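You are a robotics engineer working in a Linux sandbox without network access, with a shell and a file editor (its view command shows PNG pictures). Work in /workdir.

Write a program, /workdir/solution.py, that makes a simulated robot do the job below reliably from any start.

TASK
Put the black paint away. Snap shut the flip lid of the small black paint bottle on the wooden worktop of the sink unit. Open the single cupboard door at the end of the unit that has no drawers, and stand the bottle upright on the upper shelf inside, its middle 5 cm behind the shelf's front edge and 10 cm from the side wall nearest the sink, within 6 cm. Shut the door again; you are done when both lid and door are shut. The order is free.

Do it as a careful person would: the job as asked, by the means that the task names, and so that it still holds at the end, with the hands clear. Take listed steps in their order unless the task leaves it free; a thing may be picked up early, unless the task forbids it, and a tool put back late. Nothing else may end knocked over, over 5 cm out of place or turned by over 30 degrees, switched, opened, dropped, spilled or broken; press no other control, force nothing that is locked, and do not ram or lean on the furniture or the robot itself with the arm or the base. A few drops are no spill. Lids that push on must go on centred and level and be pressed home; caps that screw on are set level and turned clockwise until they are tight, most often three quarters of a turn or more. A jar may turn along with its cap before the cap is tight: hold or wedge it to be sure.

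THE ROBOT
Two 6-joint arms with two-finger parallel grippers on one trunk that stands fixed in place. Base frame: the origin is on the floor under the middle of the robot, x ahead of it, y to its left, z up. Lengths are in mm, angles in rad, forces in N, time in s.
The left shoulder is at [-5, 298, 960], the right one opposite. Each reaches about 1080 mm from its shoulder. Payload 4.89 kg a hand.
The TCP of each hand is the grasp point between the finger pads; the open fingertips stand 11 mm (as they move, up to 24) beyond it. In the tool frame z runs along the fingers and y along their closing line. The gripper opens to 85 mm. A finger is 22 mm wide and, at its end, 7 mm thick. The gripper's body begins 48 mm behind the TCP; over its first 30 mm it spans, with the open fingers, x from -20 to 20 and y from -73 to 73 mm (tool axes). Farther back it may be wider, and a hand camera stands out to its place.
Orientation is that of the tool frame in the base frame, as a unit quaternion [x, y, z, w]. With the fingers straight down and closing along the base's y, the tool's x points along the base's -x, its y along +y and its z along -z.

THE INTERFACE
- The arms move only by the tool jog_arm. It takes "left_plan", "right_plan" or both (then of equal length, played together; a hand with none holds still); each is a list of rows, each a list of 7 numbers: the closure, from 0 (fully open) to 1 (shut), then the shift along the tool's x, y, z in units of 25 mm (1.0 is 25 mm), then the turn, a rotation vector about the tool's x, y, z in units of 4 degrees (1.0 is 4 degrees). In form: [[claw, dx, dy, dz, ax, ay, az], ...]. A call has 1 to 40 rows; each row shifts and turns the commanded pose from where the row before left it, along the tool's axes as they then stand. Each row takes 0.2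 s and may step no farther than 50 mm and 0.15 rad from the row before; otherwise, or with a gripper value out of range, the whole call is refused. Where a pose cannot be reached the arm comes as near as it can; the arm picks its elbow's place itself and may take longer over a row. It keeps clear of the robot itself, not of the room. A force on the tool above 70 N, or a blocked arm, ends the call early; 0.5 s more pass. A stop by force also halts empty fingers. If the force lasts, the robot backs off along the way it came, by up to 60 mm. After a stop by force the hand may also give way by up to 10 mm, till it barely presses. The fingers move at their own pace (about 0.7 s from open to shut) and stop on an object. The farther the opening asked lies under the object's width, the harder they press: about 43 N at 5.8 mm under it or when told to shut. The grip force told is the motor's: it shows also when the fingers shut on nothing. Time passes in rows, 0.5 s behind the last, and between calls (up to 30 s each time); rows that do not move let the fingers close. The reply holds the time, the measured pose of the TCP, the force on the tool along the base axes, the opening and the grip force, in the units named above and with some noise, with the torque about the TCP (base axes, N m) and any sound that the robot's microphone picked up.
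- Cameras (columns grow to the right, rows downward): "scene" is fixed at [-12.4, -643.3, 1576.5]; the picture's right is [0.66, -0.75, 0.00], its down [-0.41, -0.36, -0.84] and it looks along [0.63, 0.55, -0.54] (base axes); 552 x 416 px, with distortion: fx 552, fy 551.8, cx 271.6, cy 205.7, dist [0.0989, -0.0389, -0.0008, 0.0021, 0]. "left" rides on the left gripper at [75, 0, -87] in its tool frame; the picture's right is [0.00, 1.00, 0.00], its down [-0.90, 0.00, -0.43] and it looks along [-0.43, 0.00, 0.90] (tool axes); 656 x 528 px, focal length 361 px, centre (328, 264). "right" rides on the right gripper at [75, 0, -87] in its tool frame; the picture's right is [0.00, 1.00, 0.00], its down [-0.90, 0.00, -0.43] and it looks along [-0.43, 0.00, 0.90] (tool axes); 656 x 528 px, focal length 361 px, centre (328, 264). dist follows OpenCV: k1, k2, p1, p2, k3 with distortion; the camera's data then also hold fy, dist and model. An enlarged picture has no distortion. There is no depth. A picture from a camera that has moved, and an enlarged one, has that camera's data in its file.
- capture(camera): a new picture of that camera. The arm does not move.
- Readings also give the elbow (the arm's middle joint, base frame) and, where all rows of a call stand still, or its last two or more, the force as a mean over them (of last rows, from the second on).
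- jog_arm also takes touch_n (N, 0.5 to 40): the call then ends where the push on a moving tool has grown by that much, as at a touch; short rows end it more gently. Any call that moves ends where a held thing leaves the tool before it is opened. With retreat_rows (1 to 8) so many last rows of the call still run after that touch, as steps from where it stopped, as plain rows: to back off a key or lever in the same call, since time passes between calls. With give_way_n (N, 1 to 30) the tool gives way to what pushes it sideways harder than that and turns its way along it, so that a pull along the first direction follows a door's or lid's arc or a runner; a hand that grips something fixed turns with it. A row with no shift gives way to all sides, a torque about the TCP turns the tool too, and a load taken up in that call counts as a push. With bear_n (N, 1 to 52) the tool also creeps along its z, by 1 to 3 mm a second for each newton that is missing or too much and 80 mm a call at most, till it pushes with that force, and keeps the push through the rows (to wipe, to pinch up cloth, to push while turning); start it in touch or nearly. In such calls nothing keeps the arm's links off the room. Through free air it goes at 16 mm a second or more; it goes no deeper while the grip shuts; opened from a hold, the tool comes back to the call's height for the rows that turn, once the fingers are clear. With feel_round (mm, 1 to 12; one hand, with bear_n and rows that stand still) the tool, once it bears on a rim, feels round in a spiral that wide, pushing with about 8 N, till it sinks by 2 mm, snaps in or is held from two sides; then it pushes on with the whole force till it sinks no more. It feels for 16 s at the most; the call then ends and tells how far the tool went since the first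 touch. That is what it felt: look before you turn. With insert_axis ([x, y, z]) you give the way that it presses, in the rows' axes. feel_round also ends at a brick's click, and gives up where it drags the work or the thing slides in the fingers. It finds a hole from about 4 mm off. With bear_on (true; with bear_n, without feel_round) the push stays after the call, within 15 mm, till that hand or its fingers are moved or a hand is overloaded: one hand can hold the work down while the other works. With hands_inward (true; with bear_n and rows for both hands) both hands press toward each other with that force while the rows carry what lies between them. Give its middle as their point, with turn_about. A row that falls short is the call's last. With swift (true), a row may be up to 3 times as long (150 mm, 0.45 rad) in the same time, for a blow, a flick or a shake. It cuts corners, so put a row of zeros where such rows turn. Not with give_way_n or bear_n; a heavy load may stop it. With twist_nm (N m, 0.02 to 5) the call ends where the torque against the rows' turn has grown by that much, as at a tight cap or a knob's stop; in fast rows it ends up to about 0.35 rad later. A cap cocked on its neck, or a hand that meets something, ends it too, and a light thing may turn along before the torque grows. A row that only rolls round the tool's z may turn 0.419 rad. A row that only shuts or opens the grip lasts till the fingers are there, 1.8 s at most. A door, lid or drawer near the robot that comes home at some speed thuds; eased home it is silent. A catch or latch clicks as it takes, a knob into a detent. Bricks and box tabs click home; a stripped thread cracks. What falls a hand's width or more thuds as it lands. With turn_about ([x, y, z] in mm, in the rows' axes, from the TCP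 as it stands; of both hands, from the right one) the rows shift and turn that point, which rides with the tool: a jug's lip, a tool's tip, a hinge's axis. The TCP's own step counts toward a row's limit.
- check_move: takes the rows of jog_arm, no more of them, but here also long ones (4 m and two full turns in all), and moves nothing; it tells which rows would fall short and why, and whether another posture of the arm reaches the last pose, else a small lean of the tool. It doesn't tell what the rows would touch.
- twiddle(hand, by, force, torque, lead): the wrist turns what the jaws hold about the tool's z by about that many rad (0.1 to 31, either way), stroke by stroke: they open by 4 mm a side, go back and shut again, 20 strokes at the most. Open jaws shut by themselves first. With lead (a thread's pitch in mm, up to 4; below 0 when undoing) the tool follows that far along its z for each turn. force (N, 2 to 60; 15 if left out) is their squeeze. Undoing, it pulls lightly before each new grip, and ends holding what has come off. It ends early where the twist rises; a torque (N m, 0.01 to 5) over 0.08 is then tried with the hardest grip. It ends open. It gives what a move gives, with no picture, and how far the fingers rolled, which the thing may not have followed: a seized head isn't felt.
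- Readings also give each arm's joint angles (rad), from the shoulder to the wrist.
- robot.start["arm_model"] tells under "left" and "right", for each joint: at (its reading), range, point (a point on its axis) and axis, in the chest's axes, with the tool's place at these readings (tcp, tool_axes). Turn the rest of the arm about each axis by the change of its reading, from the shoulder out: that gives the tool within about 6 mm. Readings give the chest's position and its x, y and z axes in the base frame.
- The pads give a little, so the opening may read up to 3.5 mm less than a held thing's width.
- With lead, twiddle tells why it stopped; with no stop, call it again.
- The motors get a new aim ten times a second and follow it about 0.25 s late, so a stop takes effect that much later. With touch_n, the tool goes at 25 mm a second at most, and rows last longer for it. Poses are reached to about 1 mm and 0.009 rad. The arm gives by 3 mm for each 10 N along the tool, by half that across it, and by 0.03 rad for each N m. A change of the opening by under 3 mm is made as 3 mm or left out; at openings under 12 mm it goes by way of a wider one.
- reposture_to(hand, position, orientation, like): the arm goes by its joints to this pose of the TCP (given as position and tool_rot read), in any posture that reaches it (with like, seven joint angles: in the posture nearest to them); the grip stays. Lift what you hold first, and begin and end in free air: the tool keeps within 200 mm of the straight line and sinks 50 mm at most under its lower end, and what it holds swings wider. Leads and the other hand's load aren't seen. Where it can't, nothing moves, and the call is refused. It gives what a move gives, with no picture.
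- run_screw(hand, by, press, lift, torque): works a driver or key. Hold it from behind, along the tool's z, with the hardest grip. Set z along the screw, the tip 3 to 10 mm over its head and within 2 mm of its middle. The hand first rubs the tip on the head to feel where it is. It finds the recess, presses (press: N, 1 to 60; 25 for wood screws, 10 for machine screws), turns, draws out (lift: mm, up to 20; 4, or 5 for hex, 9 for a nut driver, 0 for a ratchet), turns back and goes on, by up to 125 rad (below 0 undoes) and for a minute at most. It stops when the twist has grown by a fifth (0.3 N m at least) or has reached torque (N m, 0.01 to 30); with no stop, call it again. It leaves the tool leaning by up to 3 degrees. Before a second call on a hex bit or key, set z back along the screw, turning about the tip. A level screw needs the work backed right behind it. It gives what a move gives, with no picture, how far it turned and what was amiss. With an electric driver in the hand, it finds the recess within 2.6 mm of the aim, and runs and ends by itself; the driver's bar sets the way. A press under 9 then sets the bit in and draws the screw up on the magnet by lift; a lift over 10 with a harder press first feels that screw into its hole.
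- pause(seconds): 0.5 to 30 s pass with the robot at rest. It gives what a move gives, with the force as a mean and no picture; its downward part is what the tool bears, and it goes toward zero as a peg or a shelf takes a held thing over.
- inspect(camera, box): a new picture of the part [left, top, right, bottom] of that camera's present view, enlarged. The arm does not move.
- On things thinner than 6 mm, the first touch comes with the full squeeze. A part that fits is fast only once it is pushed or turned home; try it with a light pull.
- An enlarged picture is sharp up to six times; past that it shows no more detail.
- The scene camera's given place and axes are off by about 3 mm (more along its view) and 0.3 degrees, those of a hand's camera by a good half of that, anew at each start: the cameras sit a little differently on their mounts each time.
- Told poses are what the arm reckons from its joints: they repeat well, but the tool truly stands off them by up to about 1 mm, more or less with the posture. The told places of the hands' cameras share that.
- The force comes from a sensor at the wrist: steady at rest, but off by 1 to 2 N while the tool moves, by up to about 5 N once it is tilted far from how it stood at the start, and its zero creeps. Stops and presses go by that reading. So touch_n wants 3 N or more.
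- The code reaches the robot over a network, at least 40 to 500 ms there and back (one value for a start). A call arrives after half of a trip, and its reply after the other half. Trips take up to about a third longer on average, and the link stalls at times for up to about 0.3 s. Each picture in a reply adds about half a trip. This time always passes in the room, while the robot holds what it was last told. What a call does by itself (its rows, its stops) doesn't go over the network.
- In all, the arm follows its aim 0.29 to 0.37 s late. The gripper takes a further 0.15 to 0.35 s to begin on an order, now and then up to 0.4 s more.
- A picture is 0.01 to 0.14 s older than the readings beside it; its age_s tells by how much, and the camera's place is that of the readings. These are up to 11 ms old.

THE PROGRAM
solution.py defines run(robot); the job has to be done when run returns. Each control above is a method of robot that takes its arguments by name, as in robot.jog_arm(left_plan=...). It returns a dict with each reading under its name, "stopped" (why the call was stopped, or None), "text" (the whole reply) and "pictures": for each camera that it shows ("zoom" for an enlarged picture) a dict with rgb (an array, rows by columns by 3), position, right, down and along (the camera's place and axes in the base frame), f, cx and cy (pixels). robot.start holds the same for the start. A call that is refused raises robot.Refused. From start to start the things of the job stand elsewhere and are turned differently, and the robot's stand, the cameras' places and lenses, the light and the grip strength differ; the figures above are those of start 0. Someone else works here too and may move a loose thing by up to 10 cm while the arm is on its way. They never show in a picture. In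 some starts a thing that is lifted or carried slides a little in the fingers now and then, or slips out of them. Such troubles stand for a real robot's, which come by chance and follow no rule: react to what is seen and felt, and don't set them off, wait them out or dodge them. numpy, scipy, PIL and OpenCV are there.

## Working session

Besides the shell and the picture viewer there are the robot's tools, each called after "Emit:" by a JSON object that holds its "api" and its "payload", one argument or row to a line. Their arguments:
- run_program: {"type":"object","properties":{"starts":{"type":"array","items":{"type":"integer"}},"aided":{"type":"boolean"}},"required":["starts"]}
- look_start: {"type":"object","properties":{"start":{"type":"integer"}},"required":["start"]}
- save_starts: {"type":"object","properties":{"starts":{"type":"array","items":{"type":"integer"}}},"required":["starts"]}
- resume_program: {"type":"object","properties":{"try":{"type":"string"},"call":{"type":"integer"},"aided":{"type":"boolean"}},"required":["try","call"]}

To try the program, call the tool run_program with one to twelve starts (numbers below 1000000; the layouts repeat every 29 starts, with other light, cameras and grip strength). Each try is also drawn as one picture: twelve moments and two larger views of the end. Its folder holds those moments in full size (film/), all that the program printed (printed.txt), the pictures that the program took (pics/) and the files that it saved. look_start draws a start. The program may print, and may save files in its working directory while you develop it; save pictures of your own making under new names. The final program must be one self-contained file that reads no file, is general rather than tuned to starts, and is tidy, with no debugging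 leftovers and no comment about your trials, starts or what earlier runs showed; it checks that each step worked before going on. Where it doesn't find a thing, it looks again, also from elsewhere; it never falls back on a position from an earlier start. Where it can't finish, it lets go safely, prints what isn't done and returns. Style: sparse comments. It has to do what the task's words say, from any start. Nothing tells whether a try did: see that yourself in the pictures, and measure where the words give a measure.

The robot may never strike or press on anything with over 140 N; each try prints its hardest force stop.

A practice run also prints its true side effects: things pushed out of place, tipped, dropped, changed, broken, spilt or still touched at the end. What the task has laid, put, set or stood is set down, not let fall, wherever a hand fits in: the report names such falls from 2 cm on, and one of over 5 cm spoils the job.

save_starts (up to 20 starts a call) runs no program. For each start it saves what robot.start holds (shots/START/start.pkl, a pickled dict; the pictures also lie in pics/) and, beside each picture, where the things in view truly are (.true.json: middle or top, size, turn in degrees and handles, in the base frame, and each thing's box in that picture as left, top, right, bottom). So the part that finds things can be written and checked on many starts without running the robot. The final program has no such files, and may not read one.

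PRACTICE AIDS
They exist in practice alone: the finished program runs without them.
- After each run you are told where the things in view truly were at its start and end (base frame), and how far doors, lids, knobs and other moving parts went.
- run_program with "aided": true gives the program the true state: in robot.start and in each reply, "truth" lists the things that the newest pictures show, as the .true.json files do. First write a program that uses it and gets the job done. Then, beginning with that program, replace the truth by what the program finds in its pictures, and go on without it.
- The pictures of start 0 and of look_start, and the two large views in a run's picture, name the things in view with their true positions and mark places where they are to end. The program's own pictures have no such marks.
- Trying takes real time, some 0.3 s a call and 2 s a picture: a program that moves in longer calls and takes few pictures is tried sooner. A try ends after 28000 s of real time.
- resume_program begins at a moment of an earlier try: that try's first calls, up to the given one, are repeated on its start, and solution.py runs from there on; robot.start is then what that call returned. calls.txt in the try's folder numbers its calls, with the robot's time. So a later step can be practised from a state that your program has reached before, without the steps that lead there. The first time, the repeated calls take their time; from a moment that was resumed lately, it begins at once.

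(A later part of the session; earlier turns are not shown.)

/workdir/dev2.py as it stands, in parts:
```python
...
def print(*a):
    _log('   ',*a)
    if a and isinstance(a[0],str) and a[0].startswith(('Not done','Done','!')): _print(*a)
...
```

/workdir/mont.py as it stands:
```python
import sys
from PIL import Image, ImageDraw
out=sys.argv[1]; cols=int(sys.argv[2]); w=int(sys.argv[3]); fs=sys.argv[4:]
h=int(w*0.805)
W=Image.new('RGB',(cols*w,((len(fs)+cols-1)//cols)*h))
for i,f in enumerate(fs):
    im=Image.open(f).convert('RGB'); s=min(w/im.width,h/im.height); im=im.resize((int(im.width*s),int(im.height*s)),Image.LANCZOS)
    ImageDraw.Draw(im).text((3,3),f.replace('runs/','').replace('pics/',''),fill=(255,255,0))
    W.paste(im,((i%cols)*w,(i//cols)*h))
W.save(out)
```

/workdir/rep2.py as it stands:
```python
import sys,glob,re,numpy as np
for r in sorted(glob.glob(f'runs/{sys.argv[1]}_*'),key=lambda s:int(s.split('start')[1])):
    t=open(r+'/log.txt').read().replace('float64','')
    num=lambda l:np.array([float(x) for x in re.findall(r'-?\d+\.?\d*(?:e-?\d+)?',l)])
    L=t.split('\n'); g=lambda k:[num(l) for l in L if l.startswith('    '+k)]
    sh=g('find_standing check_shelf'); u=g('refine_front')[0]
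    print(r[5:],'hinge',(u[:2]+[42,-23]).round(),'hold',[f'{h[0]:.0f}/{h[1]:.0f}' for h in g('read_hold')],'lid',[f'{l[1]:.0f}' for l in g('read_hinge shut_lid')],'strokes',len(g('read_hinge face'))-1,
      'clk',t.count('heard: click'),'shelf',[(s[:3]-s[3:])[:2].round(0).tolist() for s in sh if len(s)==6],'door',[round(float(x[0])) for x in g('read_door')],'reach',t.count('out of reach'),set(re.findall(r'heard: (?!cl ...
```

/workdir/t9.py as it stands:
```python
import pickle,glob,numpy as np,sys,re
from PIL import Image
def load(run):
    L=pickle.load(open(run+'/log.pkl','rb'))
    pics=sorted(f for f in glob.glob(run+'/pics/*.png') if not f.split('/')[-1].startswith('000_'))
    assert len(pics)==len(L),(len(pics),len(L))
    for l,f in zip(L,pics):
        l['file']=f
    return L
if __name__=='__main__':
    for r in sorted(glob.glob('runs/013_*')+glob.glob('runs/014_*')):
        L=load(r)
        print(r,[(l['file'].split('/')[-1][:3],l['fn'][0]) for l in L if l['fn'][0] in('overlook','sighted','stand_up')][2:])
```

Emit:
{"api": "run_program", "payload": {
  "starts": [2912,2913,2914,2915,2916,2917,2918,2919,290004,290008,580011,870003]
}}

```text
start 2912: the program ran to its end; ended at 178 s after 100 calls; force stops 0; side effects: none; picture: runs/019_start2912/film.png
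truly, at the start (base frame, mm): black paint flip lid middle [726.0, -184.0, 1016.0], turned to 110.0 degrees (shut 0.0, open 165.0); wash-up unit cupboard door middle [727.0, 58.0, 510.0], turned to 0.0 degrees (shut 0.0, open 94.0); black paint bottle middle [748.0, -184.0, 956.0], turned 91.0 degrees; black paint bottle's cap middle [748.0, -184.0, 999.0], turned 91.0 degrees
truly, at the end (base frame, mm): wash-up unit cupboard door middle [727.0, 58.0, 510.0], turned to 0.0 degrees (shut 0.0, open 94.0)
truly, parts that move: black paint flip lid turns from 0 (shut) to 165 (open) degrees: 110 at the start, -0 to 110 on the way, -0 at the end; wash-up unit cupboard door turns from 0 (shut) to 94 (open) degrees: 0 at the start, 0 to 75.8 on the way, 0 at the end; left wash-up unit sink cupboard door turns from 0 (shut) to 94 (open) degrees: 0 at the start, 0 to 0 on the way, 0 at the end
Done: lid shut, bottle on the shelf, door shut.

start 2913: the program ran to its end; ended at 176 s after 88 calls; force stops 0; side effects: none; picture: runs/019_start2913/film.png
truly, at the start (base frame, mm): black paint flip lid middle [766.0, -134.0, 1016.0], turned to 110.0 degrees (shut 0.0, open 165.0); wash-up unit cupboard door middle [777.0, 108.0, 510.0], turned to 0.0 degrees (shut 0.0, open 94.0); black paint bottle middle [785.0, -124.0, 956.0], turned 117.0 degrees; black paint bottle's cap middle [785.0, -124.0, 999.0], turned 117.0 degrees
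truly, at the end (base frame, mm): wash-up unit cupboard door middle [777.0, 108.0, 510.0], turned to 0.0 degrees (shut 0.0, open 94.0)
truly, parts that move: black paint flip lid turns from 0 (shut) to 165 (open) degrees: 110 at the start, -0 to 110 on the way, -0 at the end; wash-up unit cupboard door turns from 0 (shut) to 94 (open) degrees: 0 at the start, 0 to 80.2 on the way, 0 at the end; left wash-up unit sink cupboard door turns from 0 (shut) to 94 (open) degrees: 0 at the start, 0 to 0 on the way, 0 at the end
Done: lid shut, bottle on the shelf, door shut.

start 2914: the program ran to its end; ended at 176 s after 101 calls; force stops 0; side effects: none; picture: runs/019_start2914/film.png
truly, at the start (base frame, mm): black paint flip lid middle [715.0, -129.0, 1016.0], turned to 110.0 degrees (shut 0.0, open 165.0); wash-up unit cupboard door middle [727.0, 108.0, 510.0], turned to 0.0 degrees (shut 0.0, open 94.0); black paint bottle middle [737.0, -128.0, 956.0], turned 91.0 degrees; black paint bottle's cap middle [737.0, -128.0, 999.0], turned 91.0 degrees
truly, at the end (base frame, mm): wash-up unit cupboard door middle [727.0, 108.0, 510.0], turned to -0.0 degrees (shut 0.0, open 94.0)
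truly, parts that move: black paint flip lid turns from 0 (shut) to 165 (open) degrees: 110 at the start, -0 to 110 on the way, -0 at the end; wash-up unit cupboard door turns from 0 (shut) to 94 (open) degrees: 0 at the start, 0 to 76.2 on the way, -0 at the end; left wash-up unit sink cupboard door turns from 0 (shut) to 94 (open) degrees: 0 at the start, 0 to 0 on the way, 0 at the end
Done: lid shut, bottle on the shelf, door shut.

start 2915: the program ran to its end; ended at 221 s after 107 calls; force stops 0; side effects: none; picture: runs/019_start2915/film.png
truly, at the start (base frame, mm): black paint flip lid middle [818.0, -74.0, 1016.0], turned to 110.0 degrees (shut 0.0, open 165.0); wash-up unit cupboard door middle [777.0, 158.0, 510.0], turned to 0.0 degrees (shut 0.0, open 94.0); black paint bottle middle [799.0, -64.0, 956.0], turned -117.0 degrees
truly, at the end (base frame, mm): wash-up unit cupboard door middle [777.0, 158.0, 510.0], turned to -0.0 degrees (shut 0.0, open 94.0)
truly, parts that move: black paint flip lid turns from 0 (shut) to 165 (open) degrees: 110 at the start, -0 to 110 on the way, -0 at the end; wash-up unit cupboard door turns from 0 (shut) to 94 (open) degrees: 0 at the start, 0 to 79.6 on the way, -0 at the end; left wash-up unit sink cupboard door turns from 0 (shut) to 94 (open) degrees: 0 at the start, 0 to 0 on the way, 0 at the end
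Done: lid shut, bottle on the shelf, door shut.

start 2916: the program ran to its end; ended at 162 s after 82 calls; force stops 0; side effects: none; picture: runs/019_start2916/film.png
truly, at the start (base frame, mm): black paint flip lid middle [717.0, -245.0, 1016.0], turned to 110.0 degrees (shut 0.0, open 165.0); wash-up unit cupboard door middle [727.0, 58.0, 510.0], turned to 0.0 degrees (shut 0.0, open 94.0); black paint bottle middle [702.0, -260.0, 956.0], turned -45.0 degrees; black paint bottle's cap middle [702.0, -260.0, 999.0], turned -45.0 degrees
truly, at the end (base frame, mm): wash-up unit cupboard door middle [727.0, 58.0, 510.0], turned to -0.0 degrees (shut 0.0, open 94.0)
truly, parts that move: black paint flip lid turns from 0 (shut) to 165 (open) degrees: 110 at the start, -0 to 110 on the way, -0 at the end; wash-up unit cupboard door turns from 0 (shut) to 94 (open) degrees: 0 at the start, 0 to 75.9 on the way, -0 at the end; left wash-up unit sink cupboard door turns from 0 (shut) to 94 (open) degrees: 0 at the start, 0 to 0 on the way, 0 at the end
Done: lid shut, bottle on the shelf, door shut.

start 2917: the program ran to its end; ended at 211 s after 93 calls; force stops 0; side effects: none; picture: runs/019_start2917/film.png
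truly, at the start (base frame, mm): black paint flip lid middle [745.0, -96.0, 1016.0], turned to 110.0 degrees (shut 0.0, open 165.0); wash-up unit cupboard door middle [777.0, 208.0, 510.0], turned to 0.0 degrees (shut 0.0, open 94.0); black paint bottle middle [754.0, -76.0, 956.0], turned 155.0 degrees; black paint bottle's cap middle [754.0, -76.0, 999.0], turned 155.0 degrees
truly, at the end (base frame, mm): wash-up unit cupboard door middle [777.0, 208.0, 510.0], turned to 0.0 degrees (shut 0.0, open 94.0)
truly, parts that move: black paint flip lid turns from 0 (shut) to 165 (open) degrees: 110 at the start, -0 to 110 on the way, -0 at the end; wash-up unit cupboard door turns from 0 (shut) to 94 (open) degrees: 0 at the start, 0 to 80 on the way, 0 at the end; left wash-up unit sink cupboard door turns from 0 (shut) to 94 (open) degrees: 0 at the start, 0 to 0 on the way, 0 at the end
Done: lid shut, bottle on the shelf, door shut.

start 2918: the program ran to its end; ended at 170 s after 89 calls; force stops 0; side effects: none; picture: runs/019_start2918/film.png
truly, at the start (base frame, mm): black paint flip lid middle [773.0, -161.0, 1016.0], turned to 110.0 degrees (shut 0.0, open 165.0); wash-up unit cupboard door middle [777.0, 158.0, 510.0], turned to 0.0 degrees (shut 0.0, open 94.0); black paint bottle middle [754.0, -152.0, 956.0], turned -116.0 degrees; black paint bottle's cap middle [754.0, -152.0, 999.0], turned -116.0 degrees
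truly, at the end (base frame, mm): wash-up unit cupboard door middle [777.0, 158.0, 510.0], turned to -0.0 degrees (shut 0.0, open 94.0)
truly, parts that move: black paint flip lid turns from 0 (shut) to 165 (open) degrees: 110 at the start, -0 to 110 on the way, -0 at the end; wash-up unit cupboard door turns from 0 (shut) to 94 (open) degrees: 0 at the start, 0 to 79.2 on the way, -0 at the end; left wash-up unit sink cupboard door turns from 0 (shut) to 94 (open) degrees: 0 at the start, 0 to 0 on the way, 0 at the end
Done: lid shut, bottle on the shelf, door shut.

start 2919: the program ran to its end; ended at 180 s after 96 calls; force stops 0; side effects: none; picture: runs/019_start2919/film.png
truly, at the start (base frame, mm): black paint flip lid middle [701.0, -154.0, 1016.0], turned to 110.0 degrees (shut 0.0, open 165.0); wash-up unit cupboard door middle [727.0, 58.0, 510.0], turned to 0.0 degrees (shut 0.0, open 94.0); black paint bottle middle [715.0, -138.0, 956.0], turned 139.0 degrees; black paint bottle's cap middle [715.0, -138.0, 999.0], turned 139.0 degrees; used two-inch brush middle [897.0, -225.0, 915.0], turned 5.0 degrees
truly, at the end (base frame, mm): wash-up unit cupboard door middle [727.0, 58.0, 510.0], turned to 0.0 degrees (shut 0.0, open 94.0)
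truly, parts that move: black paint flip lid turns from 0 (shut) to 165 (open) degrees: 110 at the start, -0 to 110 on the way, -0 at the end; wash-up unit cupboard door turns from 0 (shut) to 94 (open) degrees: 0 at the start, 0 to 75.3 on the way, 0 at the end; left wash-up unit sink cupboard door turns from 0 (shut) to 94 (open) degrees: 0 at the start, 0 to 0 on the way, 0 at the end
Done: lid shut, bottle on the shelf, door shut.

start 290004: the program ran to its end; ended at 198 s after 101 calls; force stops 0; side effects: none; picture: runs/019_start290004/film.png
truly, at the start (base frame, mm): black paint flip lid middle [767.0, -105.0, 1016.0], turned to 110.0 degrees (shut 0.0, open 165.0); wash-up unit cupboard door middle [777.0, 158.0, 510.0], turned to 0.0 degrees (shut 0.0, open 94.0); black paint bottle middle [753.0, -89.0, 956.0], turned -138.0 degrees; black paint bottle's cap middle [753.0, -89.0, 999.0], turned -138.0 degrees
truly, at the end (base frame, mm): wash-up unit cupboard door middle [777.0, 158.0, 510.0], turned to -0.0 degrees (shut 0.0, open 94.0)
truly, parts that move: black paint flip lid turns from 0 (shut) to 165 (open) degrees: 110 at the start, -0 to 110 on the way, -0 at the end; wash-up unit cupboard door turns from 0 (shut) to 94 (open) degrees: 0 at the start, 0 to 80.1 on the way, -0 at the end; left wash-up unit sink cupboard door turns from 0 (shut) to 94 (open) degrees: 0 at the start, 0 to 0 on the way, 0 at the end
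Done: lid shut, bottle on the shelf, door shut.

start 290008: the program ran to its end; ended at 251 s after 124 calls; force stops 0; side effects: none; picture: runs/019_start290008/film.png
truly, at the start (base frame, mm): black paint flip lid middle [754.0, -171.0, 1016.0], turned to 110.0 degrees (shut 0.0, open 165.0); wash-up unit cupboard door middle [727.0, 58.0, 510.0], turned to 0.0 degrees (shut 0.0, open 94.0); black paint bottle middle [741.0, -154.0, 956.0], turned -145.0 degrees; black paint bottle's cap middle [741.0, -154.0, 999.0], turned -145.0 degrees
truly, at the end (base frame, mm): wash-up unit cupboard door middle [727.0, 58.0, 510.0], turned to -0.0 degrees (shut 0.0, open 94.0)
truly, parts that move: black paint flip lid turns from 0 (shut) to 165 (open) degrees: 110 at the start, -0 to 110 on the way, -0 at the end; wash-up unit cupboard door turns from 0 (shut) to 94 (open) degrees: 0 at the start, 0 to 76.2 on the way, -0 at the end; left wash-up unit sink cupboard door turns from 0 (shut) to 94 (open) degrees: 0 at the start, 0 to 0 on the way, 0 at the end
Done: lid shut, bottle on the shelf, door shut.

start 580011: the program ran to its end; ended at 183 s after 89 calls; force stops 0; side effects: black bottle tipped; black bottle was dropped, not set down; picture: runs/019_start580011/film.png
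truly, at the start (base frame, mm): black paint flip lid middle [866.0, -175.0, 1016.0], turned to 110.0 degrees (shut 0.0, open 165.0); wash-up unit cupboard door middle [877.0, 108.0, 510.0], turned to 0.0 degrees (shut 0.0, open 94.0); black paint bottle middle [886.0, -182.0, 956.0], turned 71.0 degrees; black paint bottle's cap middle [886.0, -182.0, 999.0], turned 71.0 degrees
truly, at the end (base frame, mm): wash-up unit cupboard door middle [877.0, 108.0, 510.0], turned to -0.0 degrees (shut 0.0, open 94.0); black paint bottle middle [819.0, -183.0, 17.0], turned -116.0 degrees
truly, parts that move: black paint flip lid turns from 0 (shut) to 165 (open) degrees: 110 at the start, -0 to 110 on the way, 0 at the end; wash-up unit cupboard door turns from 0 (shut) to 94 (open) degrees: 0 at the start, 0 to 79.9 on the way, -0 at the end; left wash-up unit sink cupboard door turns from 0 (shut) to 94 (open) degrees: 0 at the start, 0 to 0 on the way, 0 at the end
Not done: shelving the bottle (nothing bears the bottle).

start 870003: the program ran to its end; ended at 156 s after 87 calls; force stops 0; side effects: none; picture: runs/019_start870003/film.png
truly, at the start (base frame, mm): black paint flip lid middle [748.0, -165.0, 1016.0], turned to 110.0 degrees (shut 0.0, open 165.0); wash-up unit cupboard door middle [777.0, 208.0, 510.0], turned to 0.0 degrees (shut 0.0, open 94.0); black paint bottle middle [770.0, -165.0, 956.0], turned 90.0 degrees; black paint bottle's cap middle [770.0, -165.0, 999.0], turned 90.0 degrees
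truly, at the end (base frame, mm): wash-up unit cupboard door middle [777.0, 208.0, 510.0], turned to 0.0 degrees (shut 0.0, open 94.0)
truly, parts that move: black paint flip lid turns from 0 (shut) to 165 (open) degrees: 110 at the start, -0 to 110 on the way, -0 at the end; wash-up unit cupboard door turns from 0 (shut) to 94 (open) degrees: 0 at the start, 0 to 80.3 on the way, 0 at the end; left wash-up unit sink cupboard door turns from 0 (shut) to 94 (open) degrees: 0 at the start, 0 to 0 on the way, 0 at the end
Done: lid shut, bottle on the shelf, door shut.
```

```bash
cd /workdir && python rep2.py 019
```

```text
019_start2912 hinge [720. 305.] hold ['40/-1', '40/-1'] lid ['0'] strokes 2 clk 2 shelf [[3.0, -0.0]] door [36, 36, 0] reach 0  
019_start2913 hinge [769. 359.] hold ['44/6', '42/0'] lid ['0'] strokes 2 clk 2 shelf [[0.0, 1.0]] door [36, 36, 0] reach 0  
019_start2914 hinge [720. 356.] hold ['42/-1', '42/0'] lid ['2'] strokes 2 clk 2 shelf [[-2.0, -2.0]] door [36, 36, 0] reach 0  
019_start2915 hinge [769. 406.] hold ['43/2', '42/-1'] lid ['2'] strokes 3 clk 2 shelf [[-1.0, 0.0]] door [36, 36, 0] reach 0  
019_start2916 hinge [720. 308.] hold ['46/4', '44/-1'] lid ['0'] strokes 1 clk 2 shelf [[-8.0, 0.0]] door [36, 36, 0] reach 0  
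019_start2917 hinge [768. 459.] hold ['42/-1', '44/2'] lid ['0'] strokes 3 clk 2 shelf [[-2.0, -1.0]] door [36, 36, 0] reach 0  
019_start2918 hinge [771. 404.] hold ['42/0', '40/2'] lid ['0'] strokes 2 clk 2 shelf [[2.0, -1.0]] door [36, 36, 0] reach 0  
019_start2919 hinge [719. 304.] hold ['43/-1', '43/-1'] lid ['0'] strokes 3 clk 2 shelf [[-4.0, -1.0]] door [36, 36, 0] reach 0  
019_start290004 hinge [768. 408.] hold ['42/-1', '42/0'] lid ['0'] strokes 4 clk 2 shelf [[-1.0, -0.0]] door [36, 36, 0] reach 0  
019_start290008 hinge [720. 307.] hold ['40/-3', '40/-2'] lid ['96', '94', '0'] strokes 4 clk 2 shelf [[2.0, -0.0]] door [37, 36, 0] reach 0  
019_start580011 hinge [873. 357.] hold ['49/-13', '72/22'] lid ['0'] strokes 2 clk 2 shelf [] door [37, 36, 0] reach 0 {'heard: thud '} ['Not done: shelving the bottle (nothing bears the bottle).']
019_start870003 hinge [768. 459.] hold ['47/2', '46/-1'] lid ['0'] strokes 2 clk 2 shelf [[-2.0, -1.0]] door [36, 36, 0] reach 0  
```

```bash
cd /workdir && awk '/close_in pick_up/{f=1} f' runs/019_start580011/log.txt | cut -c1-260 | head -34; echo; grep -E "fold_lid|read_hinge|clasp" runs/019_start290008/log.txt | cut -c1-200; python - <<'EOF'
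from t9 import *
for r,k in (('019_start580011',('shelve',)),('019_start290008',('shut_lid','face_hinge'))):
    print([l['file'] for l in load('runs/'+r) if l['fn'][0] in k])
EOF
```

```text
#48 close_in pick_up r 97.3 [775.2, -201.1, 1003.5] F [-3.4, -3.4, -2.7] w 84.7 0.1 
#49 pic10 right close_in pick_up 
    find_standing close_in [ 888.9 -184.   910. ] [ 887.5 -182.8  910. ]
#50 close_in pick_up r 99.2 [825.4, -195.3, 960.9] F [-3.7, -3.3, -3.8] w 84.7 0.0 
#51 pic11 right close_in pick_up 
    find_standing close_in [ 888.9 -183.9  910. ] [ 888.9 -184.   910. ]
#52 close_in pick_up r 101.1 [887.7, -183.4, 952.0] F [-4.2, -3.0, -3.5] w 84.7 0.0 
#53 grip clasp r 103.0 [887.6, -183.9, 951.7] F [-4.2, -3.3, -3.7] w 31.3 42.0 
#54 carry pick_up r 104.5 [889.2, -184.3, 991.5] F [-4.0, -3.0, -4.9] w 31.6 25.1 
#55 carry shelve r 107.2 [745.5, -183.2, 992.2] F [-3.8, -3.1, -4.2] w 31.3 41.5 
#56 carry shelve r 110.5 [750.0, -68.5, 620.4] F [-3.6, -2.8, -4.5] w 31.3 41.6 
#57 carry shelve r 111.6 [752.4, -68.9, 620.6] F [-3.6, -2.8, -4.4] w 31.3 42.0 
#58 pic12 right shelve persist 
    read_hold shelve [ 49.  -12.8]
#59 carry shelve r 115.0 [942.6, -25.7, 605.0] F [-3.8, -2.3, -4.1] w 31.3 42.2 
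#60 pic13 right shelve persist 
    read_hold shelve [72.5 22.5]
#61 carry shelve r 117.8 [952.2, -26.7, 613.3] F [-3.3, -3.2, -5.3] w 31.3 42.4 
#62 set_down shelve r 121.1 [952.7, -26.5, 576.4] F [-3.1, -2.8, -5.0] w 31.3 41.6 
#63 withdraw free_right r 125.1 [668.2, -242.8, 999.8] F [-3.7, -3.4, -5.6] w 31.3 42.4 
#64 carry free_right r 126.4 [667.3, -242.5, 1039.7] F [-3.8, -3.2, -5.8] w 31.3 41.5 
#65 carry free_right r 129.3 [872.5, -245.2, 1040.2] F [-3.6, -3.7, -5.0] w 31.3 42.1 
#66 carry free_right r 130.4 [872.5, -242.7, 1040.4] F [-3.9, -3.3, -5.5] w 31.3 41.9 
#67 free_right wind_up r 135.3 [872.5, -242.6, 967.2] F [-3.4, -3.3, -4.2] w 31.3 42.1 stopped in row 21 (right hand): the force on the tool changed by as much as was asked; the commanded pose now lies on the row's li 
#68 grip let_go r 137.2 [872.4, -242.7, 967.3] F [-3.5, -3.4, -4.3] w 60.3 0.1 
#69 let_go back_off r 139.1 [765.7, -264.7, 953.1] F [-3.7, -2.9, -4.3] w 60.3 0.1 heard: thud 
#70 rest_right free_right r 141.0 [638.4, -393.0, 1079.3] F [-3.5, -2.0, -2.6] w 60.3 0.1 heard: thud 
#71 swing shut_door l 145.1 [702.8, 110.8, 859.0] F [-1.1, 3.4, 3.2] w 18.0 20.3 
#72 grip let_go l 147.6 [702.8, 110.6, 858.9] F [-0.6, 0.7, -0.3] w 85.3 0.0 
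#73 let_go leave_top_edge l 149.2 [701.8, 109.5, 948.2] F [0.4, -0.1, 0.1] w 85.3 0.1 
#74 let_go leave_top_edge l 150.3 [703.0, 109.0, 949.1] F [0.6, -0.3, 0.4] w 85.3 0.1 
#75 look_down_on_door leave_top_edge l 151.4 [702.8, 110.6, 948.8] F [0.9, -0.7, -0.2] w 85.3 0.1 
#76 pic14 left look_down_on_door leave_top_edge 
    read_door look_down_on_door 35.80000000000003

    read_hinge face_hinge [306. 110.]
#15 grip clasp r 23.2 [744.0, -156.3, 962.1] F [1.3, -0.9, 0.7] w 33.3 14.4 
    read_hinge face_hinge [228. 110.]
#20 grip clasp r 34.5 [743.8, -154.9, 962.0] F [1.0, -1.1, 0.7] w 33.3 18.1 
    read_hinge face_hinge [154. 110.]
#25 grip clasp r 46.1 [743.6, -155.0, 961.9] F [1.1, -1.2, 0.7] w 33.3 15.1 
    read_hinge face_hinge [135. 110.]
#30 grip clasp r 54.1 [744.4, -154.6, 961.8] F [1.3, -0.9, 0.4] w 32.4 11.8 
    read_hinge face_hinge [137. 110.]
#32 fold_lid shut_lid l 60.5 [696.4, -112.1, 1041.5] F [-1.1, -0.1, 0.2] w 0.0 26.0 
#33 fold_lid shut_lid l 62.5 [697.7, -111.5, 1043.9] F [-0.1, -0.1, -0.1] w 0.0 25.8 
#34 fold_lid shut_lid l 66.6 [750.3, -159.6, 1041.3] F [-1.1, 0.0, 0.8] w 0.0 26.2 
#35 fold_lid shut_lid l 70.5 [751.7, -160.9, 1030.5] F [7.1, -6.3, 28.4] w 0.0 25.5 
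#36 fold_lid shut_lid l 73.3 [625.2, -42.9, 1095.5] F [-0.5, -1.1, 0.2] w 0.0 25.3 
    read_hinge shut_lid [137.  96.]
#38 fold_lid shut_lid l 76.4 [697.8, -110.4, 1044.4] F [-0.3, -0.4, 0.7] w 0.0 25.9 
#39 fold_lid shut_lid l 80.5 [750.3, -159.6, 1042.1] F [-0.3, 0.2, 0.1] w 0.0 25.8 
#40 fold_lid shut_lid l 84.6 [752.2, -161.2, 1030.4] F [3.2, -3.5, 28.0] w 0.0 25.9 
#41 fold_lid shut_lid l 87.4 [625.9, -44.8, 1092.9] F [-0.5, -0.9, 0.9] w 0.0 25.9 
    read_hinge shut_lid [137.  94.]
#43 fold_lid shut_lid l 90.5 [697.5, -109.9, 1045.2] F [-0.4, -0.6, -0.4] w 0.0 25.9 
#44 fold_lid shut_lid l 91.5 [698.5, -111.8, 1044.1] F [-1.4, -0.1, 0.0] w 0.0 25.7 
#45 fold_lid shut_lid l 95.7 [749.9, -159.6, 1041.2] F [-1.1, 0.4, 0.4] w 0.0 25.5 
#46 fold_lid shut_lid l 99.6 [750.3, -161.2, 1029.6] F [1.6, -3.3, 25.3] w 0.0 25.5 heard: click 
#47 fold_lid shut_lid l 101.5 [626.8, -42.9, 1095.8] F [-0.3, -0.2, -0.2] w 0.0 25.9 
    read_hinge shut_lid [137.   0.]
#74 grip clasp r 158.2 [746.7, -154.8, 959.3] F [2.2, 0.2, 1.2] w 32.4 30.9 
#88 grip clasp r 179.1 [727.3, -172.7, 952.4] F [2.2, 0.9, 1.9] w 32.4 31.9 
['runs/019_start580011/pics/074_right.png', 'runs/019_start580011/pics/077_right.png']
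['runs/019_start290008/pics/021_right.png', 'runs/019_start290008/pics/028_right.png', 'runs/019_start290008/pics/034_right.png', 'runs/019_start290008/pics/039_right.png', 'runs/019_start290008/pics/048_right.png', 'runs/019_start290008/pics/055_right.png', 'runs/019_start290008/pics/063_right.png']
```

```bash
cd /workdir && A=runs/019_start580011/pics; B=runs/019_start290008/pics; python mont.py /tmp/m.png 2 656 $A/074_right.png $A/077_right.png $B/048_right.png $B/063_right.png
```

```text
(no output)
```

View /tmp/m.png

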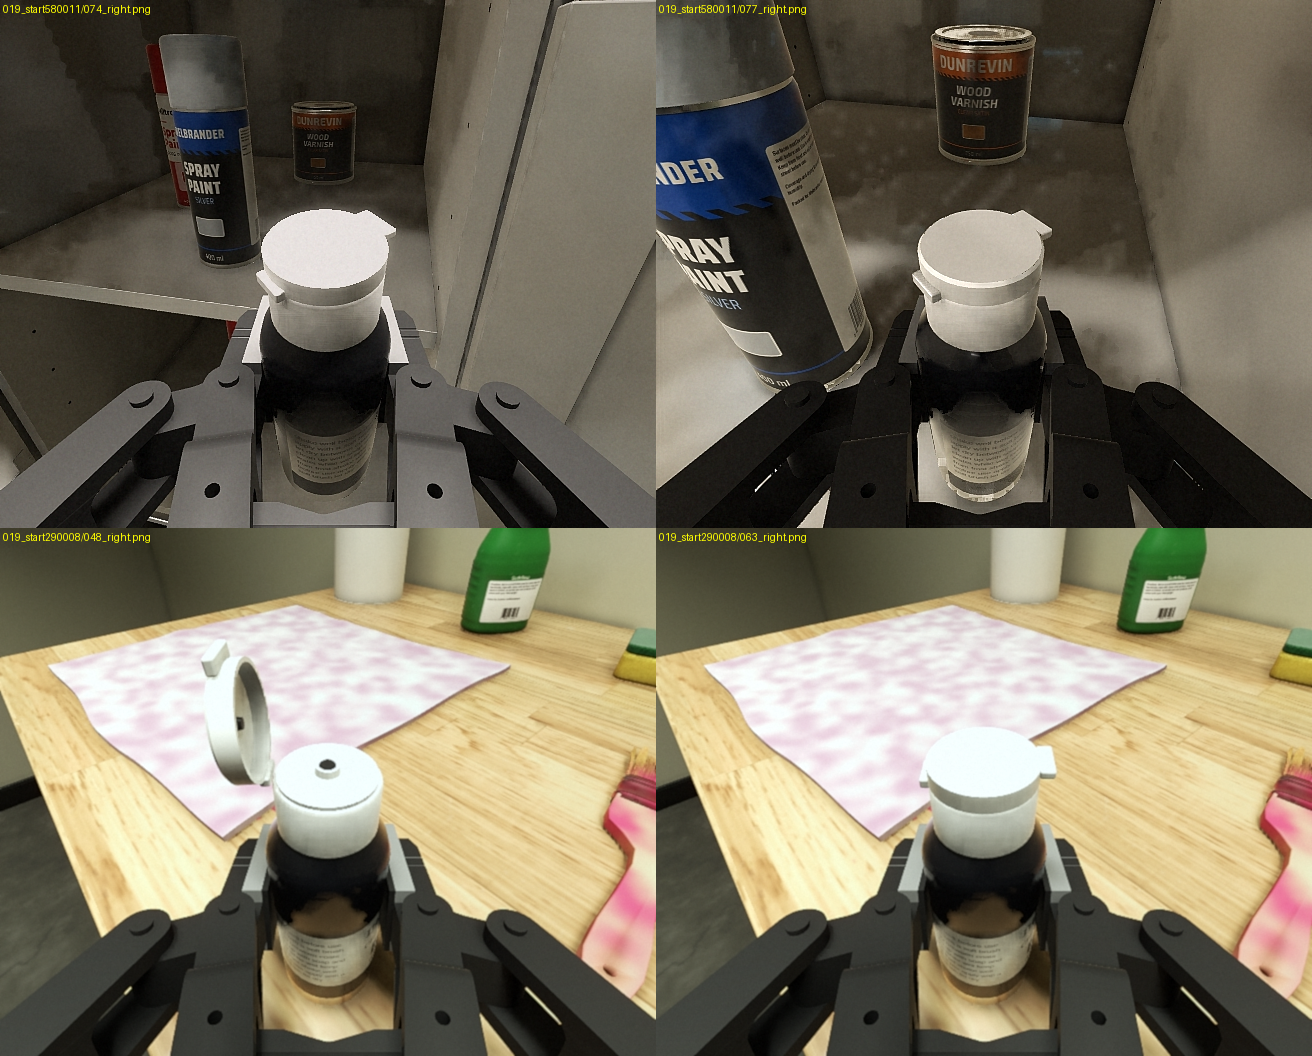

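```bash
cd /workdir && wc -l prog.py && cat prog.py | sed -n 1,420p
```

```text
912 prog.py
"""Snap the black paint's lid shut, stand the bottle in the end cupboard and shut the door."""
import contextlib
import itertools

import cv2
import numpy as np
from scipy.spatial.transform import Rotation

X, Y, Z = np.eye(3)

# The unit, in its own frame: origin on the floor under the door's hinge, x inward, y to the left.
TOP, OVERHANG, TOP_END = 910., 42., 23.
BAR = np.array([-38., -464., 728.])
BAR_WIDTH, DOOR_THICK, DOOR_TOP, DOOR_WIDTH = 12., 18., 867., 499.
SHELF_Z, SHELF_FRONT, SIDE_WALL = 520., 32., -483.

# The bottle, with heights over its foot.
BODY_R, CAP_R, HINGE_R, LID_R = 17., 13., 13.5, 12.7
MIDDLE, SHOULDER, CAP_FOOT, HINGE_Z, LID_THICK = 45., 74., 81.3, 95., 5.
LABEL = 20., 52.
LID_ANGLES = 0., 10., 110.

# The robot.
TIP, FINGER, ROBOT_FRONT = 24., 7., 235.
SHALLOW = 11.  # a lying bottle is gripped this far short of its axis, to keep the tips off the worktop
LOOKOUTS = -560., -420., -760.  # along the unit
LEFT_REST = np.array([540., 380., 1250.])
RIGHT_TURN = np.array([430., -230., 1200.])
WRIST_OFFSET = 9.  # degrees between the right arm's plane and the way to its tool
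ROLL_RANGE = 8., 352.  # of the right hand in the overhead posture
AHEAD_POSTURE = [0.1, 0., 0., 1.8, 0., -1.6, 0.]
OVERHEAD_POSTURE = [0.1, -0.2, 0., 1.4, 1.2, 1.6, 0.]


class Failed(Exception):
    pass


class Lost(Failed):
    """The bottle has to be looked for again."""


def wrap(deg):
    return (deg + 180.) % 360. - 180.


def level(deg):
    return np.array([np.cos(np.radians(deg)), np.sin(np.radians(deg)), 0.])


def bearing(v):
    return float(np.degrees(np.arctan2(v[1], v[0])))


def spin(deg, axis=Z):
    return Rotation.from_rotvec(np.radians(deg) * np.asarray(axis)).as_matrix()


def attitude(heading, pitch, roll=0.):
    """Fingers along heading, pitch degrees under level; at roll 0 the camera is on top."""
    flat = np.column_stack([Z, -Y, X])
    return spin(heading) @ spin(pitch, Y) @ flat @ spin(roll)


def before(foot, heading, pitch, height, back=0.):
    """The pose that holds a bottle at height over its foot, drawn back along the fingers."""
    rot = attitude(heading, pitch)
    return foot + height * Z - back * rot[:, 2], rot


# Poses of the left hand at the shut door, in the unit's frame.
HANDLE = BAR, attitude(0., 50., 180.)
OVER_HANDLE = BAR + [-70., 60., 250.], attitude(0., 75., 180.)
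TOP_EDGE = np.array([DOOR_THICK / 2., -300., DOOR_TOP - 8.]), attitude(90., 90., 180.)


class Kinematics:
    JOINTS = [0, 1, 3, 4, 5, 6]

    def __init__(self, model, chest):
        self.at, self.range, self.points, self.axes = (
            np.array(model[key], float)[self.JOINTS] for key in ("at", "range", "point", "axis"))
        self.points += chest
        self.axes /= np.linalg.norm(self.axes, axis=1)[:, None]
        self.tcp = np.array(model["tcp"]) + chest
        self.tool = np.array(model["tool_axes"]).T

    def forward(self, q):
        rot, shift, points, axes = np.eye(3), np.zeros(3), [], []
        for point, axis, turn in zip(self.points, self.axes, q - self.at):
            points.append(rot @ point + shift)
            axes.append(rot @ axis)
            step = cv2.Rodrigues(axis * turn)[0]
            shift = rot @ (point - step @ point) + shift
            rot = rot @ step
        return rot @ self.tcp + shift, rot @ self.tool, np.array(points), np.array(axes)

    def solve(self, p, rot, q):
        """Joint angles near q for the pose, or None if it needs a straight elbow or wrist."""
        q = np.array(q, float)
        for _ in range(50):
            tcp, tool, points, axes = self.forward(q)
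            error = np.r_[(p - tcp) / 300., cv2.Rodrigues(rot @ tool.T)[0].ravel()]
            if np.linalg.norm(error) < 1e-3:
                return q if q[2] > 0.25 and abs(np.sin(q[4])) > 0.4 else None
            jac = np.vstack([np.cross(axes, tcp - points).T / 300., axes.T])
            step = jac.T @ np.linalg.solve(jac @ jac.T + 1e-3 * np.eye(6), error)
            q = np.clip(q + step * min(1., 0.3 / np.abs(step).max()), *self.range.T)
        return None


class Hand:
    def __init__(self, robot, side):
        self.robot, self.side = robot, side
        self.model = Kinematics(robot.start["arm_model"][side], np.array(robot.start["chest position"]))
        self.base = self.model.points[0]
        self.closure = 0.
        self.read(robot.start)

    def read(self, reply):
        self.p = np.array(reply[self.side + "_position"], float)
        self.rot = Rotation.from_quat(reply[self.side + "_tool_rot"]).as_matrix()
        self.width = reply[self.side + "_gripper_width"]
        self.q = np.array(reply[self.side + "_joint angles"])[Kinematics.JOINTS]
        self.stopped = reply["stopped"]
        self.clicked = "click" in reply["text"].lower()
        self.aim = self.p, self.rot

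    def send(self, rows, **options):
        self.read(self.robot.jog_arm(**{self.side + "_plan": rows}, **options))

    def follow(self, poses, step=45., turn=0.13, **options):
        """Run through the poses; False if stopped."""
        p, rot = self.aim
        rows = []
        for goal, goal_rot in poses:
            twist = Rotation.from_matrix(rot.T @ goal_rot).as_rotvec()
            count = int(max(np.linalg.norm(goal - p) / step, np.linalg.norm(twist) / turn)) + 1
            for _ in range(count):
                shift = rot.T @ (goal - p) / count / 25.
                rows.append([float(v) for v in (self.closure, *shift, *np.degrees(twist / count) / 4.)])
                rot = rot @ Rotation.from_rotvec(twist / count).as_matrix()
            p = goal
        for first in range(0, len(rows), 40):
            self.send(rows[first:first + 40], **options)
            if self.stopped:
                return False
        return True

    def go(self, *poses, **options):
        """Move through free air and make sure of arriving."""
        if not self.follow(poses, **options):
            raise Failed(f"the {self.side} hand was stopped: {self.stopped}")
        goal, goal_rot = poses[-1]
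        for allowed in (1.5, 8.):
            twist = Rotation.from_matrix(self.rot.T @ goal_rot).magnitude()
            miss = max(np.linalg.norm(goal - self.p), 80. * twist)
            if miss < allowed:
                return
            if allowed < 8. and miss < 40.:
                self.follow(poses[-1:], step=15.)
        raise Failed(f"the {self.side} hand does not get to {np.round(goal)}")

    def opening(self, width):
        self.closure = float(np.clip(1. - width / 85., 0., 1.))

    def grip(self, width):
        aim = self.aim
        self.opening(width)
        self.send([[self.closure] + [0.] * 6])
        if not self.stopped:
            self.aim = aim
        return self.width

    def let_go(self, width, back):
        self.grip(width)
        self.go((self.p - back * self.rot[:, 2], self.rot), step=25.)

    def reposture(self, p, rot, like):
        self.read(self.robot.reposture_to(
            hand=self.side, position=[float(v) for v in p], like=like,
            orientation=Rotation.from_matrix(rot).as_quat().tolist()))

    def reaches(self, p, rot):
        return self.model.solve(p, rot, self.q) is not None

    def look(self):
        return View(self.robot.capture(camera=self.side)["pictures"][self.side])


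class Unit:
    def __init__(self, corner):
        self.yaw, self.rot = corner[2], spin(corner[2])
        self.origin = corner * [1., 1., 0.] + self.rot @ [OVERHANG, -TOP_END, 0.]

    def at(self, x, y, z):
        return self.origin + self.rot @ np.array([x, y, z], float)

    def local(self, p):
        return (p - self.origin) @ self.rot

    def swung(self, deg, p, rot):
        """A pose on the shut door, given in the unit's frame, with the door open by deg."""
        turn = self.rot @ spin(-deg)
        return self.origin + turn @ p, turn @ rot


def unit_vectors(v):
    return v / np.maximum(np.linalg.norm(v, axis=-1, keepdims=True), 1e-9)


def grid(*axes):
    return np.stack(np.meshgrid(*axes, indexing="ij"), -1).reshape(-1, len(axes))


def span(half, step):
    return np.arange(-half, half + step / 2., step)


class View:
    def __init__(self, picture):
        self.eye = np.array(picture["position"], float)
        self.axes = np.array([picture[key] for key in ("right", "down", "along")], float)
        self.focal = np.array([picture["f"], picture.get("fy", picture["f"])])
        self.centre = np.array([picture["cx"], picture["cy"]]) - 0.5
        self.dist = picture.get("dist")
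        rgb = cv2.GaussianBlur(np.asarray(picture["rgb"])[..., :3].astype(np.float32) / 255., (0, 0), 1.)
        self.du, self.dv = (cv2.Sobel(rgb, cv2.CV_32F, *way, scale=0.125) for way in ((1, 0), (0, 1)))
        self.grey = rgb.mean(2)
        v, u = np.indices(self.grey.shape)
        across, down = np.abs(u - self.centre[0]) / self.focal[0], (v - self.centre[1]) / self.focal[1]
        fingers = (down > 0.11) & (across > 0.3) & (across < 0.4 + 1.6 * down) | (down > 0.6)
        self.open_grey = np.where(fingers, np.nan, self.grey).astype(np.float32)

    def pixels(self, points):
        local = (points - self.eye) @ self.axes.T
        flat = local[..., :2] / np.maximum(local[..., 2:], 1.)
        if self.dist is not None:
            k1, k2, p1, p2, k3 = self.dist
            flat = np.clip(flat, -1.5, 1.5)
            a, b = flat[..., :1], flat[..., 1:]
            r2 = a * a + b * b
            flat = flat * (1. + r2 * (k1 + r2 * (k2 + r2 * k3)) + 2. * (p1 * b + p2 * a)) + r2 * [p2, p1]
        return flat * self.focal + self.centre

    @staticmethod
    def sample(image, pixels, outside):
        flat = np.clip(pixels, -9., 9999.).reshape(-1, 2).astype(np.float32)
        padded = np.pad(flat, ((0, -len(flat) % 1024), (0, 0))).reshape(-1, 1024, 2)
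        values = cv2.remap(image, padded, None, cv2.INTER_LINEAR, borderValue=outside)
        return values.reshape(-1, *image.shape[2:])[:len(flat)].reshape(pixels.shape[:-1] + image.shape[2:])

    def brightness(self, points):
        """NaN outside the picture and behind the open fingers."""
        return self.sample(self.open_grey, self.pixels(points), np.nan)

    def edge(self, points, tangents, faint=0.012):
        """0 to 1: how clearly the picture has an edge along each tangent."""
        at = self.pixels(points)
        way = unit_vectors(self.pixels(points + 0.5 * tangents) - at).astype(np.float32)
        du, dv = self.sample(self.du, at, 0.), self.sample(self.dv, at, 0.)
        across = np.linalg.norm(du * way[..., 1:] - dv * way[..., :1], axis=-1)
        along = np.linalg.norm(du * way[..., :1] + dv * way[..., 1:], axis=-1)
        return np.maximum(across - 2. * along, 0.) / (across + 1.7 * faint)


def facing(view, feet, axes):
    """For bottles (n, 3): foot, axis, way to the camera and sideways, each (n, 1, 3)."""
    axes = np.broadcast_to(axes, feet.shape)
    side = unit_vectors(np.cross(axes, view.eye - feet))
    return feet[:, None], axes[:, None], np.cross(side, axes)[:, None], side[:, None]


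def on_bottle(frame, spots):
    """Points for rows of (height, radius, degrees round from the camera's side)."""
    foot, axis, front, side = frame
    height, radius, turn = spots[:, :1], spots[:, 1:2], np.radians(spots[:, 2:])
    return foot + height * axis + radius * (np.cos(turn) * front + np.sin(turn) * side)


def shade(view, frame, *spots):
    return np.log(view.brightness(on_bottle(frame, grid(*spots))) + 0.05)


def standing_contrast(view, feet):
    """How much darker the upper body is than both the cap and what lies beside it."""
    frame = facing(view, feet, Z)
    body = shade(view, frame, [56., 64., 72.], [BODY_R], [-40., 0., 40.])
    dark = 0.5 * (body.mean(1) + body.max(1))
    cap = shade(view, frame, [86., 91.], [CAP_R], [-35., 0., 35.]).mean(1)
    left, right = (shade(view, frame, [50., 60., 70.], [BODY_R + 6.], [turn]).mean(1) for turn in (-88., 88.))
    lower = shade(view, frame, [8., 22., 36.], [BODY_R + 7.], [-88., 88.]).mean(1)
    beside = (left + right + np.fmax(lower, np.minimum(left, right))) / 3.
    return np.nan_to_num(0.6 * np.minimum(cap, beside) + 0.4 * np.minimum(cap, np.minimum(left, right)) - dark)


def lying_contrast(view, feet, axes):
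    """The like for a lying bottle, which has both ends of its body in view and a gleam along it."""
    frame = facing(view, feet, axes)
    ends = [np.median(shade(view, frame, heights, [BODY_R], [-50., -25., 25., 50.]), 1)
            for heights in ([6., 14.], [57., 64., 71.])]
    cap = shade(view, frame, [86., 93.], [CAP_R], [-35., 0., 35.]).mean(1)
    beside = [shade(view, frame, [10., 35., 60., 70.], [BODY_R + 7.], [turn]).mean(1) for turn in (-88., 88.)]
    return np.nan_to_num(0.5 * (np.min([cap, *beside], 0) + cap) - np.max(ends, 0))


def bottle_outline(view, feet, axes=Z, lowest=0.):
    """How well the cap, the flanks, the label and the foot lie on edges."""
    frame = _, axis, front, side = facing(view, feet, axes)
    rings = [(CAP_FOOT, CAP_R, 70., 5.), (LABEL[1], BODY_R, 55., 14.), (LABEL[0], BODY_R, 50., 25.),
             (0.8, BODY_R - 0.5, 50., 12.5)]
    spots = np.vstack([grid([h], [r], span(half, step)) for h, r, half, step in rings if h >= lowest])
    turn = np.radians(spots[:, 2:])
    round_edges = view.edge(on_bottle(frame, spots), np.cos(turn) * side - np.sin(turn) * front, 0.04)
    spots = np.vstack([grid(np.arange(max(lowest, 6.), SHOULDER, 5.), [BODY_R], [-82., 82.]),
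                       grid([85., 87., 89., 91., 93.], [CAP_R], [-83., 83.])])
    return np.hstack([round_edges, view.edge(on_bottle(frame, spots), axis, 0.025)]).mean(1)


def shut_cap(view, feet, axes=Z):
    """How well a shut cap fits: its rims on edges, and bright over the dark shoulder."""
    frame = _, axis, front, side = facing(view, feet, axes)
    spots = np.vstack([grid([HINGE_Z + LID_THICK], [LID_R], np.arange(0., 360., 12.)),
                       grid([HINGE_Z], [CAP_R], span(60., 12.))])
    turn = np.radians(spots[:, 2:])
    rims = view.edge(on_bottle(frame, spots), np.cos(turn) * side - np.sin(turn) * front).mean(1)
    over, under = (view.brightness(on_bottle(frame, grid([CAP_FOOT + h], [CAP_R], span(40., 20.)))) for h in (2., -2.))
    return rims + np.nan_to_num((over - under) / (over + under + 0.1)).mean(1)


def lid_outline(view, foot, hinges, angles):
    """How well the lid's rims lie on edges, for hinge bearings and lid angles in degrees."""
    hinges, angles = (np.radians(v)[:, None, None] for v in np.broadcast_arrays(hinges, angles))
    back = np.cos(hinges) * X + np.sin(hinges) * Y
    along = np.sin(angles) * Z - np.cos(angles) * back
    normal = np.cos(angles) * Z + np.sin(angles) * back
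    side = np.cross(normal, along)
    turn = np.radians(np.arange(-155., 156., 10.))[:, None]
    out = np.cos(turn) * along + np.sin(turn) * side
    tangent = np.cos(turn) * side - np.sin(turn) * along
    total = weight = 0.
    for lift, sign in ((0., -1.), (LID_THICK, 1.)):
        points = foot + HINGE_Z * Z + HINGE_R * (back + along) + lift * normal + LID_R * out
        sight = unit_vectors(view.eye - points)
        seen = (sign * (sight * normal).sum(-1) > 0.) | ((sight * out).sum(-1) > 0.)
        length = seen * np.linalg.norm(np.cross(tangent, sight), axis=-1)
        total = total + (length * view.edge(points, tangent)).sum(1)
        weight = weight + length.sum(1)
    return total / (weight + 8.)


def climb(score, start, halves, steps, rounds=2):
    """Best point of a grid round start, and of ever finer grids round that."""
    best, halves, steps = np.array(start, float), np.array(halves, float), np.array(steps, float)
    for _ in range(rounds):
        trials = best + grid(*(span(half, step) for half, step in zip(halves, steps)))
        scores = score(trials)
        best = trials[np.argmax(scores)]
        halves, steps = np.minimum(halves, steps), steps / 2.
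    return best, float(scores.max())


def worktop_step(view, corners, way, far, gap):
    """For rows of (x, y, yaw): how much brighter the top is than what lies beyond its front (0) or end (1)."""
    yaw = np.radians(corners[:, 2])[:, None, None]
    sides = np.cos(yaw) * X + np.sin(yaw) * Y, np.sin(yaw) * X - np.cos(yaw) * Y
    line = np.column_stack([corners[:, :2], np.full(len(corners), TOP)])[:, None] + far[:, None] * sides[1 - way]
    step = view.brightness(line + gap * sides[way]) - view.brightness(line - gap * sides[way])
    return np.nansum(step, 1) / np.maximum(np.isfinite(step).sum(1), 0.6 * len(far))


def find_corner(view):
    """x, y and yaw of the worktop's front left corner, or None."""
    def fit(corners, gap):
        front, end = (worktop_step(view, corners, way, np.geomspace(12., 330., 24), gap) for way in (0, 1))
        return np.minimum(front, end) + 0.25 * (front + end)

    corner = view.eye * [1., 1., 0.] + 250. * X
    for gap, halves, steps in ((8., (270., 324., 12.), (9., 9., 3.)), (4., (8., 8., 2.), (2., 2., 0.5)),
                               (1.5, (3., 3., 0.8), (0.5, 0.5, 0.2))):
        corner, contrast = climb(lambda corners: fit(corners, gap), corner, halves, steps, 1)
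    return corner if contrast > 0.15 else None


def refine_front(view, corner):
    """Halfway between the corner as given and the front edge as another camera has it."""
    far = np.linspace(300., 850., 40)

    def moved(trials):
        return corner + np.column_stack([trials[:, 0] - far.mean() * np.radians(trials[:, 1]),
                                         np.zeros(len(trials)), trials[:, 1]])

    best, contrast = climb(lambda t: worktop_step(view, moved(t), 0, far, 2.), (0., 0.), (12., 1.2), (1., 0.2))
    return moved(best[None] / 2.)[0] if contrast > 0.1 else corner


def find_standing(view, centre, halves):
    """Foot of the bottle standing within halves (x, y) of centre, at its height; else None."""
    feet = centre + grid(span(halves[0], 4.), span(halves[1], 4.), [0.])
    contrast = standing_contrast(view, feet)
    best, best_score = None, 0.29
    for _ in range(4):
        guess = feet[np.argmax(contrast)]
        if contrast.max() < 0.2:
            break
        away = spin(bearing(guess - view.eye)).T

        def fit(shifts):
            return bottle_outline(view, guess + shifts @ away) + 0.1 * standing_contrast(view, guess + shifts @ away)

        shift, score = climb(fit, np.zeros(3), (24., 7., 0.), (1.5, 1., 1.), 3)
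        foot = guess + shift @ away
        if score > best_score and standing_contrast(view, foot[None])[0] > 0.2:
            best, best_score = foot, score
        contrast[np.linalg.norm(feet - guess, axis=1) < 25.] = 0.
    return best


def find_lying(view, centre, halves):
    """Middle and bearing (foot to cap) of the bottle lying within halves (x, y) of centre; else None."""
```

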